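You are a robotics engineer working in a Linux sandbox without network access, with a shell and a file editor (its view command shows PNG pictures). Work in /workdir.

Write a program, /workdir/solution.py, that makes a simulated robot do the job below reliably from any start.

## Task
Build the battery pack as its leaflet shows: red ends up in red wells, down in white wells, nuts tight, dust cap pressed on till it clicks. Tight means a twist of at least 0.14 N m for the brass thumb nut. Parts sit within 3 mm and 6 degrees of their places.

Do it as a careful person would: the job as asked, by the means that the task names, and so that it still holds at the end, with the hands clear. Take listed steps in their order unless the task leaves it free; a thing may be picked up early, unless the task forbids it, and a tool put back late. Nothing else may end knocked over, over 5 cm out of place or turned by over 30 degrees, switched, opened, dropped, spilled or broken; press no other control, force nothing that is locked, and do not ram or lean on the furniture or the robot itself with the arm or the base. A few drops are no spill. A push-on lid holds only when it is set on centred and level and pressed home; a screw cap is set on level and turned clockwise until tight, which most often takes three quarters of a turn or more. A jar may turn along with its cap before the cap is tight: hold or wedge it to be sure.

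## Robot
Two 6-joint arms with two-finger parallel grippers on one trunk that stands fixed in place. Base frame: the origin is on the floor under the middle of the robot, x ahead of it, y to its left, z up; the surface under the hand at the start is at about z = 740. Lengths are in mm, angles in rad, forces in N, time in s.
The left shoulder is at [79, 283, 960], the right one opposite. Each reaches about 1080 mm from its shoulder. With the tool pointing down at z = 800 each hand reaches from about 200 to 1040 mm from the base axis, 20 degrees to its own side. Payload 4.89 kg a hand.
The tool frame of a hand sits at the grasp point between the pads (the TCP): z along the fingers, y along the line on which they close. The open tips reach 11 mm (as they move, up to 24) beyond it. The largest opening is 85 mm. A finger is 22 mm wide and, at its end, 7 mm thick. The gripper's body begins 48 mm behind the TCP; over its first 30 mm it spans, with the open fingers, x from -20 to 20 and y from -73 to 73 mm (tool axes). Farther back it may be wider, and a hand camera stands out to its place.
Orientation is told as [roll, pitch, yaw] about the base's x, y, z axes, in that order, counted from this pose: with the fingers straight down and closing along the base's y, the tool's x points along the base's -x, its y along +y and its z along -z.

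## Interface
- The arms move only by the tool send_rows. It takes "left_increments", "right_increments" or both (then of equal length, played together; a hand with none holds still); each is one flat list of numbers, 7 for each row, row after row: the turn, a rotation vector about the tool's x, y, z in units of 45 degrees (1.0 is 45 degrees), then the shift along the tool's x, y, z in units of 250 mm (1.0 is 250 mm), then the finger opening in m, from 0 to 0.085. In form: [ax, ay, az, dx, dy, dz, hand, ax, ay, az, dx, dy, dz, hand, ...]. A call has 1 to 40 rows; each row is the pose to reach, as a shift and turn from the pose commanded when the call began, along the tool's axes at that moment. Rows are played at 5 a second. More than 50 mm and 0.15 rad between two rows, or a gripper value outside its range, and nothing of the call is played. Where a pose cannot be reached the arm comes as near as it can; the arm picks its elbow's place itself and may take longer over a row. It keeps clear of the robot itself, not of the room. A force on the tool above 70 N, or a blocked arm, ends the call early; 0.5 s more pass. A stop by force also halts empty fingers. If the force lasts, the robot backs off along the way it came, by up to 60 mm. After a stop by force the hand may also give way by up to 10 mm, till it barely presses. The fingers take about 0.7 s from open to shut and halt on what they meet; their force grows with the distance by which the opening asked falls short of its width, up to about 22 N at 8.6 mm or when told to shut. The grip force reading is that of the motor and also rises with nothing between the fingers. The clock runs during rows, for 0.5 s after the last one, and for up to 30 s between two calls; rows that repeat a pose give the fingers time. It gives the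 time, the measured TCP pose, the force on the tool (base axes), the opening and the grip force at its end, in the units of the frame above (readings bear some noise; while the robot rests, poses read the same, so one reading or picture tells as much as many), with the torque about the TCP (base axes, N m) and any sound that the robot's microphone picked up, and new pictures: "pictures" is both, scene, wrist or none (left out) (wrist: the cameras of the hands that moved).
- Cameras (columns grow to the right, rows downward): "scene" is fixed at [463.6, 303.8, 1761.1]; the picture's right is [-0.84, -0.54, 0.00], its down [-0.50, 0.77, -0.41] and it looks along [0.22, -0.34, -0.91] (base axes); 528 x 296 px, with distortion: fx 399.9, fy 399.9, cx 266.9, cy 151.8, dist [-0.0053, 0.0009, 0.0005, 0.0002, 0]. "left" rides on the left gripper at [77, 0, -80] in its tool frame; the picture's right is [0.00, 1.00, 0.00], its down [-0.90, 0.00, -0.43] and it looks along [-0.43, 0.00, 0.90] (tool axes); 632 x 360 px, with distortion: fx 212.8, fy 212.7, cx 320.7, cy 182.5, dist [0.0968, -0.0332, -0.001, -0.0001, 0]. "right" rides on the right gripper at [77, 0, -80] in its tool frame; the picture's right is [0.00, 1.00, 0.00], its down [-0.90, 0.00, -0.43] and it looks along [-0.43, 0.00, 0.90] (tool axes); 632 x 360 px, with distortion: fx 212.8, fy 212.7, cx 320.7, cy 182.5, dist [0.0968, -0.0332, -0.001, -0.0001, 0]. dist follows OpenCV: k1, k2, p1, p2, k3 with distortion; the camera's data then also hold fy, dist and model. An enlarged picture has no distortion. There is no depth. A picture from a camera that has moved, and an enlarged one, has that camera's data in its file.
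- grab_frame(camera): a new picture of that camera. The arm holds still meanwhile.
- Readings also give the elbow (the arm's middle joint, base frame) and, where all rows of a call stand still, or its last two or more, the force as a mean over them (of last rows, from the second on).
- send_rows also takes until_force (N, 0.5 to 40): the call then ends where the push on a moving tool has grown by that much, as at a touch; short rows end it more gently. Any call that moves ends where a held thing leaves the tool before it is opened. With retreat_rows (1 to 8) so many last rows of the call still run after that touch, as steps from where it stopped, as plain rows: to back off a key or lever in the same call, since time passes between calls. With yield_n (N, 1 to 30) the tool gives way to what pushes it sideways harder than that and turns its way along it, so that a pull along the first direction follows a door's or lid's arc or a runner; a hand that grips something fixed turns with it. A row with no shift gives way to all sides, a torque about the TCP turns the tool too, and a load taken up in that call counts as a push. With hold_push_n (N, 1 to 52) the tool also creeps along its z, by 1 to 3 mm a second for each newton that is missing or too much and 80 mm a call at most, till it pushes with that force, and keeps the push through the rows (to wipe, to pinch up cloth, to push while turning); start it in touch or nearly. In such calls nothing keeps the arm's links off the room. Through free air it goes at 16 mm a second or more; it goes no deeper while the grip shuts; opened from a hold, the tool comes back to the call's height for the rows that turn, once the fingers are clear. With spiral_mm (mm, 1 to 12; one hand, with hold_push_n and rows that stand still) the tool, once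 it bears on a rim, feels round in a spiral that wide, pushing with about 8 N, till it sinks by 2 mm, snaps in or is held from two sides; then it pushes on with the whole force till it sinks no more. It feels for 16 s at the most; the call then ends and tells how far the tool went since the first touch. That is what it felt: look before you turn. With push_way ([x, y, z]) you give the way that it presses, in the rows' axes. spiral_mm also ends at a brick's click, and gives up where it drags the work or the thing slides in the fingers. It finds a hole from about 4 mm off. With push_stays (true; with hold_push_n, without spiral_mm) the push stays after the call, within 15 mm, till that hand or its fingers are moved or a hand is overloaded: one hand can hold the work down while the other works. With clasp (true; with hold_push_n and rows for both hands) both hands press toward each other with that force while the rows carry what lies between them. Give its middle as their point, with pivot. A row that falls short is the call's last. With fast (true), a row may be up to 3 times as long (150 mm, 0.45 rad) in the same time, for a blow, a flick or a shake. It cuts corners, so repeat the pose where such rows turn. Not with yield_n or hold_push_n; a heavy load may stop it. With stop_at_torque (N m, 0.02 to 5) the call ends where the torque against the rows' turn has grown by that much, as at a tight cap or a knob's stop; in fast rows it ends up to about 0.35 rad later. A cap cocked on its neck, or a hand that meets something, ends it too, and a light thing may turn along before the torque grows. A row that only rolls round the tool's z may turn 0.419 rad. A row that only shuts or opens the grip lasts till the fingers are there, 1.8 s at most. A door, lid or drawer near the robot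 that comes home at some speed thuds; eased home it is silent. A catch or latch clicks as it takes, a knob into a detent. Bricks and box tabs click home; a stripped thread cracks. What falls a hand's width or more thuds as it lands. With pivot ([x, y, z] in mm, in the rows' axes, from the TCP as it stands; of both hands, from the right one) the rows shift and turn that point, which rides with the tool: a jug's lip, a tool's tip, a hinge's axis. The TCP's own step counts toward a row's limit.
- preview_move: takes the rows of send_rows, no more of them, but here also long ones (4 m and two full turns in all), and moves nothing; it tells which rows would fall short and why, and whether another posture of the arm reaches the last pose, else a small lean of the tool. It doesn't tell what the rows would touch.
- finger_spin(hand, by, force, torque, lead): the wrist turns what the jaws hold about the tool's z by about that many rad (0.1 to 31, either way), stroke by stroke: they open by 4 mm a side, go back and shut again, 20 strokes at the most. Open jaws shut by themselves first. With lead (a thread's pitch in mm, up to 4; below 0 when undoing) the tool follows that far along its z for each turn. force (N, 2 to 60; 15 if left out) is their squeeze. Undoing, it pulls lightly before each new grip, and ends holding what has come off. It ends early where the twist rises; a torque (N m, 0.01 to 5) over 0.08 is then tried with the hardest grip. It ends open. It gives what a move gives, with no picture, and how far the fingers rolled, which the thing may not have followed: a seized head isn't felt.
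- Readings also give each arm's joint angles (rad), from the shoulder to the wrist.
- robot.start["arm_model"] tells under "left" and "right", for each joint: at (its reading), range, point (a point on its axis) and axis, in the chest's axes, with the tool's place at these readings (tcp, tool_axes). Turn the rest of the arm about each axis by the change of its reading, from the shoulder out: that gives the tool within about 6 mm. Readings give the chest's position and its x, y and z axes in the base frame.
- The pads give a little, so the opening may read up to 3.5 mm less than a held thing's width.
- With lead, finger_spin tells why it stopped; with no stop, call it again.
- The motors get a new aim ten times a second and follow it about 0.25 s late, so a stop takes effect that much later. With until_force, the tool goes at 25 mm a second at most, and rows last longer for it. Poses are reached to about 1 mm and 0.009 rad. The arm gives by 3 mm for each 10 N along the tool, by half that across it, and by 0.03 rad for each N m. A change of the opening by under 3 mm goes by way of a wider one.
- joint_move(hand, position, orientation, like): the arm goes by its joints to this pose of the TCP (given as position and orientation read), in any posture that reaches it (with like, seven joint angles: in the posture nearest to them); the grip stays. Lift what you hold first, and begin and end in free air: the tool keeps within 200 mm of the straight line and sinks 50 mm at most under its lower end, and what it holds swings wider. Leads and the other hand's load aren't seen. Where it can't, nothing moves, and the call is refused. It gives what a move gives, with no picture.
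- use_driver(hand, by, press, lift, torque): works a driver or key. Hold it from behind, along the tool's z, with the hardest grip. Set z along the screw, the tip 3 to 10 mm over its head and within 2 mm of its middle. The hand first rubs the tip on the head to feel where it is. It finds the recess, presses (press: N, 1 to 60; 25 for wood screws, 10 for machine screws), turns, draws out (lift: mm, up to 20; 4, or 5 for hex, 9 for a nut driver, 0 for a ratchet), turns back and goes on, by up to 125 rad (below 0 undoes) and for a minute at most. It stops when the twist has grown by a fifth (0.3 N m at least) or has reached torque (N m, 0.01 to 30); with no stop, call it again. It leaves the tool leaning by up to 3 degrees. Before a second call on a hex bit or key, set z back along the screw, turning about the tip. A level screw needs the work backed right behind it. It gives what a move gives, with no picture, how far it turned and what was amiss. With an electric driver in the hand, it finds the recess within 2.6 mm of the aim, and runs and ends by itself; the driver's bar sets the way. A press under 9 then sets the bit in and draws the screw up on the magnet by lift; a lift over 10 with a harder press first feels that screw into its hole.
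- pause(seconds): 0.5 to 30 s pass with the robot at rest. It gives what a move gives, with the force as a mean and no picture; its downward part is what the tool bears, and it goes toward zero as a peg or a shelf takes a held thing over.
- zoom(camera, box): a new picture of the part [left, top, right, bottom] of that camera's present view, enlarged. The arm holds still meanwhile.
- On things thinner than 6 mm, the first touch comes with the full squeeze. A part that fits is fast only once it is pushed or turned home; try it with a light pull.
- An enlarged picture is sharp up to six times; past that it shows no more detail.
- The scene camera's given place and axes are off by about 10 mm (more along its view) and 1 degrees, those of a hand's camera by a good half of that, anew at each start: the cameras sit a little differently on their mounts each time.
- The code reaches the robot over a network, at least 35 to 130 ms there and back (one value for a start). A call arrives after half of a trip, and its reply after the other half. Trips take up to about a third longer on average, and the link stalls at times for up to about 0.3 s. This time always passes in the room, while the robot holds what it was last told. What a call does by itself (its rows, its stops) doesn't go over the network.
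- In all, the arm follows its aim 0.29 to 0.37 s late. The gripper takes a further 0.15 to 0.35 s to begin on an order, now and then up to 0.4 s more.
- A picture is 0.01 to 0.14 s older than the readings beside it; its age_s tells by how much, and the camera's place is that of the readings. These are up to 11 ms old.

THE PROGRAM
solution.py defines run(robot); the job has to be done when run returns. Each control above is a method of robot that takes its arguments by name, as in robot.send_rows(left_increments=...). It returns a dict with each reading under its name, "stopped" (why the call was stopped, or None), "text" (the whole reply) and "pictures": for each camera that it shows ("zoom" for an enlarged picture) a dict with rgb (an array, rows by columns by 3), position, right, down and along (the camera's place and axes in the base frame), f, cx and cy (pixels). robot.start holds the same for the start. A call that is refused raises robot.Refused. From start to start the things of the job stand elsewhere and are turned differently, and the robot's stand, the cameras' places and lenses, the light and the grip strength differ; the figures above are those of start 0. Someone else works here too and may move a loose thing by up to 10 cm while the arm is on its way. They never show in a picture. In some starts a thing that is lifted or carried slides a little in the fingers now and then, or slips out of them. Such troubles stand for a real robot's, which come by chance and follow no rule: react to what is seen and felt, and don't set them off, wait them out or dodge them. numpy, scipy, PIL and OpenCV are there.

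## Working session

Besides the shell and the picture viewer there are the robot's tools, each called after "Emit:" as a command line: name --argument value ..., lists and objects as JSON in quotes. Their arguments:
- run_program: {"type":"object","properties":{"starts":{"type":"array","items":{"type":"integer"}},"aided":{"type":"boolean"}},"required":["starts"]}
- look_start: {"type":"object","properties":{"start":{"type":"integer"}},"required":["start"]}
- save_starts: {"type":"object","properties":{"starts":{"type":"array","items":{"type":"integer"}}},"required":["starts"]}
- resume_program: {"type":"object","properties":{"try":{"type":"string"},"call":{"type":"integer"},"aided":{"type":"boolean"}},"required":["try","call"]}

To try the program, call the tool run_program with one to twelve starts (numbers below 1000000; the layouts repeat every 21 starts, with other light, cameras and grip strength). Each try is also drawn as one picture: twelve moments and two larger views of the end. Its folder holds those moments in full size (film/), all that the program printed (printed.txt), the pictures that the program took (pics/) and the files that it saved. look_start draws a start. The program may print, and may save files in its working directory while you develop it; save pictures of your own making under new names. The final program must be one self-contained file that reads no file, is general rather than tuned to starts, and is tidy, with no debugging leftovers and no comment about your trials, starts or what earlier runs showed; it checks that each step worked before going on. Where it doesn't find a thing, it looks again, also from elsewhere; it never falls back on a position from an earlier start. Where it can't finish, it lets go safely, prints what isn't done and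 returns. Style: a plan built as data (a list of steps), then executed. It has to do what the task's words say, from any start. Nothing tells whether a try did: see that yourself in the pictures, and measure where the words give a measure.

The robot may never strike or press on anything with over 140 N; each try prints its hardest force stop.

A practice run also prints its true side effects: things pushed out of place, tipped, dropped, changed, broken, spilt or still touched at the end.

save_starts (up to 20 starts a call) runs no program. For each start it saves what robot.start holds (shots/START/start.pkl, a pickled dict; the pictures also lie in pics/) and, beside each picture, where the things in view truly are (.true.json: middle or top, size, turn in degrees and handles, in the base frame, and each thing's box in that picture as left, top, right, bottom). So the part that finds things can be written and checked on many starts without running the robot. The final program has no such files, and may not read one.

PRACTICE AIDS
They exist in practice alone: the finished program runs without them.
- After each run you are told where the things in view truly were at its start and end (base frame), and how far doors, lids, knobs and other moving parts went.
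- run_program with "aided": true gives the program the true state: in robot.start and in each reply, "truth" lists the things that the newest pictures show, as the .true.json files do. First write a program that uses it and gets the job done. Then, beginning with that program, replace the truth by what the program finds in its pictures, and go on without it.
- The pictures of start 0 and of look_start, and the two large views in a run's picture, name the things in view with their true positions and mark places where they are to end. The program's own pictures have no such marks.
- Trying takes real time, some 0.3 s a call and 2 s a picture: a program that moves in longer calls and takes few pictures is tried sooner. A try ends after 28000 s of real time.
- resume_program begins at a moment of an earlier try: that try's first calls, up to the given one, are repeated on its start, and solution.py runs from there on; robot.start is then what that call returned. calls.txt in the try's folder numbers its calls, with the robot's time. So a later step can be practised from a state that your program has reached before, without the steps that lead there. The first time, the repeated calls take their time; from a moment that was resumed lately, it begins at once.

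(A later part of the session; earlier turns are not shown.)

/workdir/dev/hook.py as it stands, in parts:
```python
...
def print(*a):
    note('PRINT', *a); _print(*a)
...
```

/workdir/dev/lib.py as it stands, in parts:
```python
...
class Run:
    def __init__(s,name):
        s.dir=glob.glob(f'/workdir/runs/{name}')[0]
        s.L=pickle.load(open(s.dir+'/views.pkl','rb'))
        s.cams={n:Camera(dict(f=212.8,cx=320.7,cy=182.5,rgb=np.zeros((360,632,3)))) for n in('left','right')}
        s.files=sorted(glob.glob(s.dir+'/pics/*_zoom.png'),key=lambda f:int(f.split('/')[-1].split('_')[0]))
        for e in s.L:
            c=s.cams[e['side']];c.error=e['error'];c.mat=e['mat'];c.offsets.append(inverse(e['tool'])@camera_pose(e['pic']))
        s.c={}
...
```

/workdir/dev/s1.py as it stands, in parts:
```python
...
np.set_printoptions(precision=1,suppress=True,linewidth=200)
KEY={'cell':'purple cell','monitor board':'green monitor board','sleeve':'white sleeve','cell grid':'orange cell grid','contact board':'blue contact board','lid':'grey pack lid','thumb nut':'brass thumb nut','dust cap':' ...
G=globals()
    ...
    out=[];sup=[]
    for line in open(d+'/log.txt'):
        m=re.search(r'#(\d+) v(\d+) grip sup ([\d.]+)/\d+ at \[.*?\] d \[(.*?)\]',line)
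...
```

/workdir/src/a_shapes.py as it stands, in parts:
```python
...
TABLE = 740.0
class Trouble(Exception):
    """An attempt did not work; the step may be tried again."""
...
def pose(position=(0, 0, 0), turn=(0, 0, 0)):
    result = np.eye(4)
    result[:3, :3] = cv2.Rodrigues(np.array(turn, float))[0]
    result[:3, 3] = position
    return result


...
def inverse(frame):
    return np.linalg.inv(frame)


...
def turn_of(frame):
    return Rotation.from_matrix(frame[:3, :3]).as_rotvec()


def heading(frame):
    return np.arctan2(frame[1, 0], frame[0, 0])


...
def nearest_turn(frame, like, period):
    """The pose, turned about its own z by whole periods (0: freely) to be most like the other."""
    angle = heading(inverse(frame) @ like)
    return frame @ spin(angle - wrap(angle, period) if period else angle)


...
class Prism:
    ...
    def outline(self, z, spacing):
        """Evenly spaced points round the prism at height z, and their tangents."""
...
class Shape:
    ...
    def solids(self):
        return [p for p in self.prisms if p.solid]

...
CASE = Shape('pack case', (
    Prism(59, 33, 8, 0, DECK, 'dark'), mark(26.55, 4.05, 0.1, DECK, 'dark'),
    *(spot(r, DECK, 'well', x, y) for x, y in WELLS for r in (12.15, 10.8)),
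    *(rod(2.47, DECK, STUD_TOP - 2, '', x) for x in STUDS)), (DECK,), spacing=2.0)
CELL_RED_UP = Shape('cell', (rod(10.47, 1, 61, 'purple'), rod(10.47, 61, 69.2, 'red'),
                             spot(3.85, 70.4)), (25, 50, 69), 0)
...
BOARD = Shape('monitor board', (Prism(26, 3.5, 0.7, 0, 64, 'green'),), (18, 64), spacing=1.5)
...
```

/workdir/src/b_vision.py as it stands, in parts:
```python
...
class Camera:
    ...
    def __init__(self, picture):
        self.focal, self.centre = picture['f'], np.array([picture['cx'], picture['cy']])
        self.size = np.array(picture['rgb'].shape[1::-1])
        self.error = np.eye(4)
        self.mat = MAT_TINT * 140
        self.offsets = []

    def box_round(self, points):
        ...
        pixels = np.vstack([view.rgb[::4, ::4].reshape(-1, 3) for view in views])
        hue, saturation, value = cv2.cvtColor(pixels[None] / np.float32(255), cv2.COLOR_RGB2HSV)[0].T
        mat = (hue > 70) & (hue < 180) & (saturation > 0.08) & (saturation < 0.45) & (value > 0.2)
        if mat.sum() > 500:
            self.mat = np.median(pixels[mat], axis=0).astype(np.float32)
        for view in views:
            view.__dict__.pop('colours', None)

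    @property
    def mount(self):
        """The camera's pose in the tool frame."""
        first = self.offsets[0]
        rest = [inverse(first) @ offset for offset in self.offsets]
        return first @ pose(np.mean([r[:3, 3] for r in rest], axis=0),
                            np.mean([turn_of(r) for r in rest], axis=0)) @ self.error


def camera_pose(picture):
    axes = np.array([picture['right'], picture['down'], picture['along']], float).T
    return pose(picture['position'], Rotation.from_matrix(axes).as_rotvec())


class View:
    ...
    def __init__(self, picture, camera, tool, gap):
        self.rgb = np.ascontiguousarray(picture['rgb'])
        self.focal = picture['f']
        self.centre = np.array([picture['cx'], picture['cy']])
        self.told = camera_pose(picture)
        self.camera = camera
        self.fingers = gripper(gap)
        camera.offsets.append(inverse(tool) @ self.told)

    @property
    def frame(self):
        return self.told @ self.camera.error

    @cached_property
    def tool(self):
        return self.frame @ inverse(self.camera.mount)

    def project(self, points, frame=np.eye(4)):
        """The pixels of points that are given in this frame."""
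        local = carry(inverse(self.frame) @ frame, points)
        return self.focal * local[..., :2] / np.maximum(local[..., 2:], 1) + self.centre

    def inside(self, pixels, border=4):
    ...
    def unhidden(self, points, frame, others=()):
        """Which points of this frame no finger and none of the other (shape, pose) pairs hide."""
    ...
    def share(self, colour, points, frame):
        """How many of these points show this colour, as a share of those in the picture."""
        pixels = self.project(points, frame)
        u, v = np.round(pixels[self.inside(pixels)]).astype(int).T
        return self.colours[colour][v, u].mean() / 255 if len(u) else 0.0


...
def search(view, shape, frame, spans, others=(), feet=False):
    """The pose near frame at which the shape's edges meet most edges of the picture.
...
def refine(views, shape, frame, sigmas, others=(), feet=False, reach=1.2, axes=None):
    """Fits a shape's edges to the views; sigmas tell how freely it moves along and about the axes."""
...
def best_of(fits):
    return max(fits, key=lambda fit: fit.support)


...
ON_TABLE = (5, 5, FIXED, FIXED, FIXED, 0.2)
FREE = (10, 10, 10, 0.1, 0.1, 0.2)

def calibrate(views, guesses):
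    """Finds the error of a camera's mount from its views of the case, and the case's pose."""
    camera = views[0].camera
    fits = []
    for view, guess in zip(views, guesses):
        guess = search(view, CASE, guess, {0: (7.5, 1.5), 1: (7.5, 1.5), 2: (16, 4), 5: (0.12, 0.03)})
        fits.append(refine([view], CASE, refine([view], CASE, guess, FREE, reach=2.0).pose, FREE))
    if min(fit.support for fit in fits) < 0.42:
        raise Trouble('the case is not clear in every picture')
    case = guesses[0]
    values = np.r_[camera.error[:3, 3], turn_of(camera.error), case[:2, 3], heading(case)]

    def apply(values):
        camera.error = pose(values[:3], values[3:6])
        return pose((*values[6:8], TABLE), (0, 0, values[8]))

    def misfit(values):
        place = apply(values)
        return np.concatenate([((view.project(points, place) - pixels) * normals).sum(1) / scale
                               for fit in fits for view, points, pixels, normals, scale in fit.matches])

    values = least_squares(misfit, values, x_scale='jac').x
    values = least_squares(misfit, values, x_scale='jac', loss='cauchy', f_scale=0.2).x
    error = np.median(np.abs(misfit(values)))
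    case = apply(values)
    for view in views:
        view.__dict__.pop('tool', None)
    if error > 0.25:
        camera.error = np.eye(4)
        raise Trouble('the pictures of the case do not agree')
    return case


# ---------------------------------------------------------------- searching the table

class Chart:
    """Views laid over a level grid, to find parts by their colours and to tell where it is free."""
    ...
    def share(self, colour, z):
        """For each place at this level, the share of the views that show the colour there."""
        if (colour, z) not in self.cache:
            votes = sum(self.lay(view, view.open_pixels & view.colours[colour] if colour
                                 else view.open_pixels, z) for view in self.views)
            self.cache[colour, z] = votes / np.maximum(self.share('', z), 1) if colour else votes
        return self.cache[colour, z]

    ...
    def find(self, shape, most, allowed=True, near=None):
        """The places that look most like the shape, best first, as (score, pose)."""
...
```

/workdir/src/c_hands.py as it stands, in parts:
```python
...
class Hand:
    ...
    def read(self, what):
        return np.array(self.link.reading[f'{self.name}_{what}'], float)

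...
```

View /workdir/v/a.png

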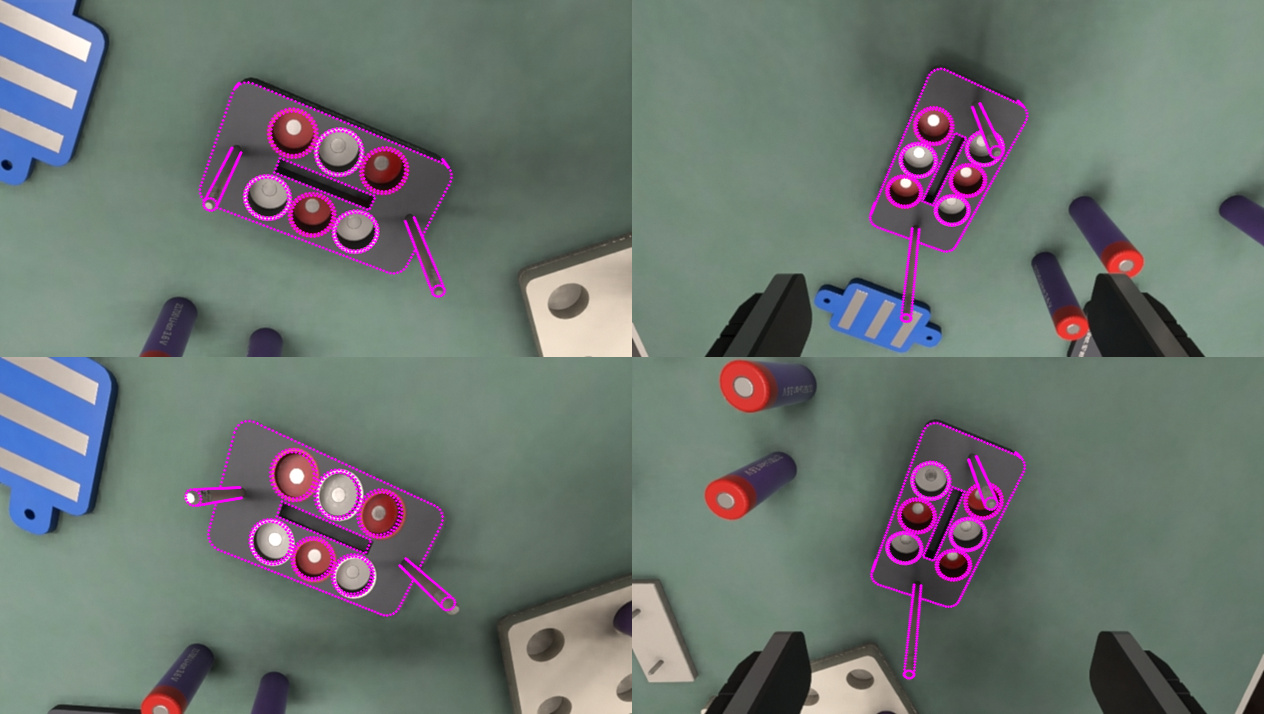

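```bash
cd /workdir && cp -r src src_011 && python3 - <<'E'
import re
def sub(path, old, new, count=1):
    s=open(path).read()
    assert old in s, (path, old[:60])
    open(path,'w').write(s.replace(old,new,count))
def between(path, a, b, new):
    s=open(path).read()
    i=s.index(a); j=s.index(b,i) if b else len(s)
    open(path,'w').write(s[:i]+new+s[j:])
open('dev/ed.py','w').write('''
def sub(path, old, new, count=1):
    path='/workdir/'+path
    s=open(path).read()
    assert old in s, (path, old[:60])
    open(path,'w').write(s.replace(old,new,count))
def between(path, a, b, new):
    path='/workdir/'+path
    s=open(path).read()
    i=s.index(a); j=s.index(b,i) if b else len(s)
    open(path,'w').write(s[:i]+new+s[j:])
''')
between('src/b_vision.py','def calibrate(views, guesses):','# ---------------------------------------------------------------- searching the table','''def calibrate(views, guesses):
    """Finds the error of a camera's mount from its views of the case, and the case's pose."""
    def free_fit(view, guess):
        return refine([view], CASE, refine([view], CASE, guess, FREE, reach=2.0).pose, FREE)

    def apply(values):
        camera.error = pose(values[:3], values[3:6])
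        return pose((*values[6:8], TABLE), (0, 0, values[8]))

    def misfit(values):
        place = apply(values)
        return np.concatenate([((view.project(points, place) - pixels) * normals).sum(1) / scale
                               for fit in fits for view, points, pixels, normals, scale in fit.matches])

    camera, case = views[0].camera, guesses[0]
    before = camera.error
    spans = {0: (7.5, 1.5), 1: (7.5, 1.5), 2: (16, 2), 5: (0.12, 0.03)}
    fits = [free_fit(view, search(view, CASE, guess, spans)) for view, guess in zip(views, guesses)]
    if sum(fit.support > 0.42 for fit in fits) < 3:
        raise Trouble('the case is not clear in the pictures')
    values = np.r_[camera.error[:3, 3], turn_of(camera.error), case[:2, 3], heading(case)]
    for softness in (2.0, 0.5, 0.2, 0.2):
        values = least_squares(misfit, values, x_scale='jac', loss='cauchy', f_scale=softness).x
        case = apply(values)
        fits = [best_of([fit, free_fit(view, case)]) for view, fit in zip(views, fits)]
    if np.median(np.abs(misfit(values))) > 0.25:
        camera.error = before
        raise Trouble('the pictures of the case do not agree')
    return case


''')
sub('src/b_vision.py','''    @cached_property
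    def tool(self):''','''    @property
    def tool(self):''')
sub('src/b_vision.py','''        self.offsets = []
''','''        self.offsets = []           # where the pictures tell that it sits, in the tool frame
        self.told = None            # their mean
''')
between('src/b_vision.py','''    @property
    def mount(self):''','def camera_pose','''    def learn_place(self, offset):
        if len(self.offsets) < 12:
            self.offsets.append(offset)
            rest = [inverse(offset) @ other for other in self.offsets]
            self.told = offset @ pose(np.mean([r[:3, 3] for r in rest], axis=0),
                                      np.mean([turn_of(r) for r in rest], axis=0))

    @property
    def mount(self):
        """The camera's pose in the tool frame."""
        return self.told @ self.error


''')
sub('src/b_vision.py','camera.offsets.append(inverse(tool) @ self.told)','camera.learn_place(inverse(tool) @ self.told)')
sub('dev/lib.py',"c.offsets.append(inverse(e['tool'])@camera_pose(e['pic']))","c.learn_place(inverse(e['tool'])@camera_pose(e['pic']))")
E
cd dev && cat > c2.py <<'E'
from lib import *
np.set_printoptions(precision=2,suppress=True,linewidth=200)
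import re
for s in range(10):
    R=Run(f'011_start{s}')
    m=re.search(r'calib \[.*?\] \[.*?\] \[(.*?)\] (\S+)',open(R.dir+'/log.txt').read())
    guess=pose((*map(float,m[1].split()),740),(0,0,np.radians(float(m[2]))))
    for k in (10,14):
        V=[R[i] for i in range(k,k+4)]
        cam=V[0].camera;old=cam.error;cam.error=np.eye(4);t=time.time()
        G=[nearest_turn(Chart([v],guess[:2,3],110).find(CASE,1)[0][1],guess,np.pi) for v in V]
        c=calibrate(V,G)
        print(s,cam.error[:3,3],(cam.error-old)[:3,3],(turn_of(cam.error)-turn_of(old))*1e3,c[:2,3],round(np.degrees(heading(c)),2),np.array([refine([v],CASE,c,ON_TABLE).support for v in V]),round(time.time()-t,1))
E
python3 c2.py
```

```text
0 [ -0.82  -0.41 -10.03] [-0.01 -0.03  0.02] [-0.08  0.06 -0.08] [591.83 -43.04] 89.02 [0.93 0.91 0.92 0.92] 8.2
0 [  0.88   5.45 -11.73] [ 0.01 -0.01  0.01] [-0.01 -0.01 -0.02] [592.57 -43.17] 89.22 [0.92 0.88 0.9  0.93] 7.5
1 [-0.69  1.64 17.8 ] [ 0.   -0.01  0.  ] [-0.03 -0.01  0.03] [806.4 -29.6] 13.51 [0.91 0.91 0.88 0.91] 9.3
1 [-3.61  5.59  7.63] [ 0. -0.  0.] [-0.   -0.01  0.03] [806.09 -29.25] 13.39 [0.92 0.94 0.93 0.93] 9.4
2 [-0.44  4.29 -1.86] [-0.01 -0.01  0.01] [-0.04  0.05 -0.06] [637.66 -15.79] 10.05 [0.91 0.93 0.89 0.93] 8.1
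2 [ 0.27 -0.02 -4.87] [-0.01 -0.05  0.17] [-0.12 -0.    0.52] [637.23 -15.19] 9.99 [0.92 0.92 0.85 0.93] 8.6
3 [  6.2    0.08 -12.64] [-0.01  0.02 -0.01] [ 0.05  0.02 -0.05] [655.02  44.05] 92.94 [0.92 0.92 0.87 0.89] 8.1
3 [ 2.05 -1.75 -0.06] [ 0.01 -0.    0.  ] [ 0.   -0.02 -0.02] [655.14  44.71] 92.62 [0.93 0.88 0.89 0.92] 8.2
4 [0.41 2.95 0.9 ] [ 0.01 -0.   -0.  ] [-0.   -0.03  0.  ] [717.74  30.76] -178.95 [0.9  0.96 0.88 0.95] 8.9
4 [ 0.66 -1.65 11.43] [ 0.01  0.01 -0.01] [ 0.02 -0.04 -0.03] [718.16  30.44] -179.27 [0.89 0.95 0.93 0.94] 8.6
5 [1.15 4.11 5.74] [-0.01 -0.02  0.  ] [-0.08  0.03 -0.02] [704.66 -35.57] 55.32 [0.96 0.93 0.94 0.89] 8.1
5 [-4.57  5.5  -4.73] [ 0.01 -0.    0.  ] [-0.01 -0.02 -0.  ] [704.25 -36.15] 55.18 [0.9  0.88 0.93 0.89] 11.0
6 [-2.31  3.21  2.01] [-0.01  0.    0.01] [ 0.01  0.02 -0.01] [705.15  33.17] 142.74 [0.93 0.94 0.91 0.9 ] 8.0
6 [-4.37  8.1   5.56] [-0.11 -0.07  0.26] [-0.16  0.61 -1.31] [705.07  32.39] 142.84 [0.93 0.95 0.93 0.89] 11.0
7 [-0.23  4.48 -6.04] [ 0.   -0.01  0.  ] [-0.04 -0.01 -0.02] [467.3   53.74] 114.22 [0.96 0.93 0.95 0.92] 8.8
7 [-4.34  9.3   0.13] [-0.01 -0.    0.01] [0.   0.03 0.04] [467.22  54.23] 114.53 [0.93 0.93 0.93 0.87] 8.5
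8 [ 4.06 -2.25 -5.49] [0.   0.   0.01] [ 0.01 -0.    0.07] [696.49 107.12] 15.59 [0.91 0.94 0.88 0.91] 8.6
8 [-8.31 -0.65 14.1 ] [ 0. -0. -0.] [-0.02 -0.02 -0.03] [696.08 106.75] 15.8 [0.91 0.93 0.9  0.93] 7.4
9 [ 0.26 -1.73  7.49] [ 0.26 -1.73  7.49] [-3.23 -2.2  -5.1 ] [530.9  -42.39] 67.27 [0.93 0.93 0.93 0.89] 8.5
9 [-3.76 -2.08  5.97] [-3.76 -2.08  5.97] [2.21 0.14 2.99] [530.47 -42.42] 67.37 [0.9  0.85 0.9  0.86] 9.2
```

```bash
cd /workdir/dev && cat > s2.py <<'E'
from s1 import *
res=[]
for s in range(9):
    R=Run(f'011_start{s}')
    for line in open(R.dir+'/log.txt'):
        m=re.search(r'#(\d+) v(\d+) part .* at \[(.*?)\] d',line)
        if not m: continue
        v=R[int(m[2])];p=np.array(m[3].split(),float)
        T=v.e['truth'];t=min(T,key=lambda t:np.linalg.norm(np.array(t['centre'][:2])-p[:2]))
        if t['name'] not in('purple cell','green monitor board'): continue
        sh=BOARD if 'board' in t['name'] else CELL_RED_UP
        f=pose((*p[:2],740),(0,0,np.radians(t['yaw'])))
        q=sh.solids[0]
        ring=replace(q,hx=q.hx+5,hy=q.hy+5,corner=q.corner+5).outline(0,2)[0]
        ring=ring[v.unhidden(ring,f,[(sh,f)])]
        res.append((t['foot_top_z'][0]-740,sh.name[:4],len(ring),round(v.share('floor',ring,f),2),round(v.share('pale',ring,f),2)))
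for z in sorted({r[:2] for r in res}):
    a=np.array([r[2:] for r in res if r[:2]==z]);print(z,len(a),'n',a[:,0].min(),'floor',np.sort(a[:,1])[[0,1,-2,-1]].tolist(),'pale',np.sort(a[:,2])[[0,1,-2,-1]].tolist())
E
python3 s2.py
```

```text
Traceback (most recent call last):
  File "/workdir/dev/s2.py", line 9, in <module>
    T=v.e['truth'];t=min(T,key=lambda t:np.linalg.norm(np.array(t['centre'][:2])-p[:2]))
                     ~~~^^^^^^^^^^^^^^^^^^^^^^^^^^^^^^^^^^^^^^^^^^^^^^^^^^^^^^^^^^^^^^^^
ValueError: min() iterable argument is empty
```

```bash
cd /workdir/dev && sed -i "s/T=v.e\['truth'\];t=min(T,/T=v.e['truth']\n        if not T: continue\n        t=min(T,/" s2.py && python3 s2.py
```

```text
(0.0, 'cell') 39 n 33.0 floor [0.56, 0.74, 1.0, 1.0] pale [0.0, 0.0, 0.73, 0.74]
(5.0, 'cell') 19 n 33.0 floor [0.0, 0.0, 0.0, 0.52] pale [0.39, 0.88, 1.0, 1.0]
(5.0, 'moni') 9 n 47.0 floor [0.0, 0.0, 0.0, 0.06] pale [0.61, 0.67, 0.85, 1.0]
```

```bash
cd /workdir/dev && cat >> s2.py <<'E'
        
E
sed -i "s/^for z in sorted/        if 0.03<res[-1][3]<0.8:\n            im=v.rgb.copy()\n            for u,w in v.project(ring,f): cv2.circle(im,(int(u),int(w)),1,(255,0,255),-1)\n            IM+=[im,cm(v)];print(s,m[2],res[-1])\nsheet(IM,'..\/v\/a.png',4,0.5)\nfor z in sorted/; s/^res=\[\]/res=[];IM=[]/" s2.py && python3 s2.py
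```

```text
6 37 (0.0, 'cell', 34, np.float64(0.74), np.float64(0.21))
8 52 (0.0, 'cell', 34, np.float64(0.56), np.float64(0.47))
8 60 (5.0, 'moni', 68, np.float64(0.06), np.float64(0.82))
8 76 (5.0, 'cell', 33, np.float64(0.52), np.float64(0.39))
(0.0, 'cell') 39 n 33.0 floor [0.56, 0.74, 1.0, 1.0] pale [0.0, 0.0, 0.73, 0.74]
(5.0, 'cell') 19 n 33.0 floor [0.0, 0.0, 0.0, 0.52] pale [0.39, 0.88, 1.0, 1.0]
(5.0, 'moni') 9 n 47.0 floor [0.0, 0.0, 0.0, 0.06] pale [0.61, 0.67, 0.85, 1.0]
```

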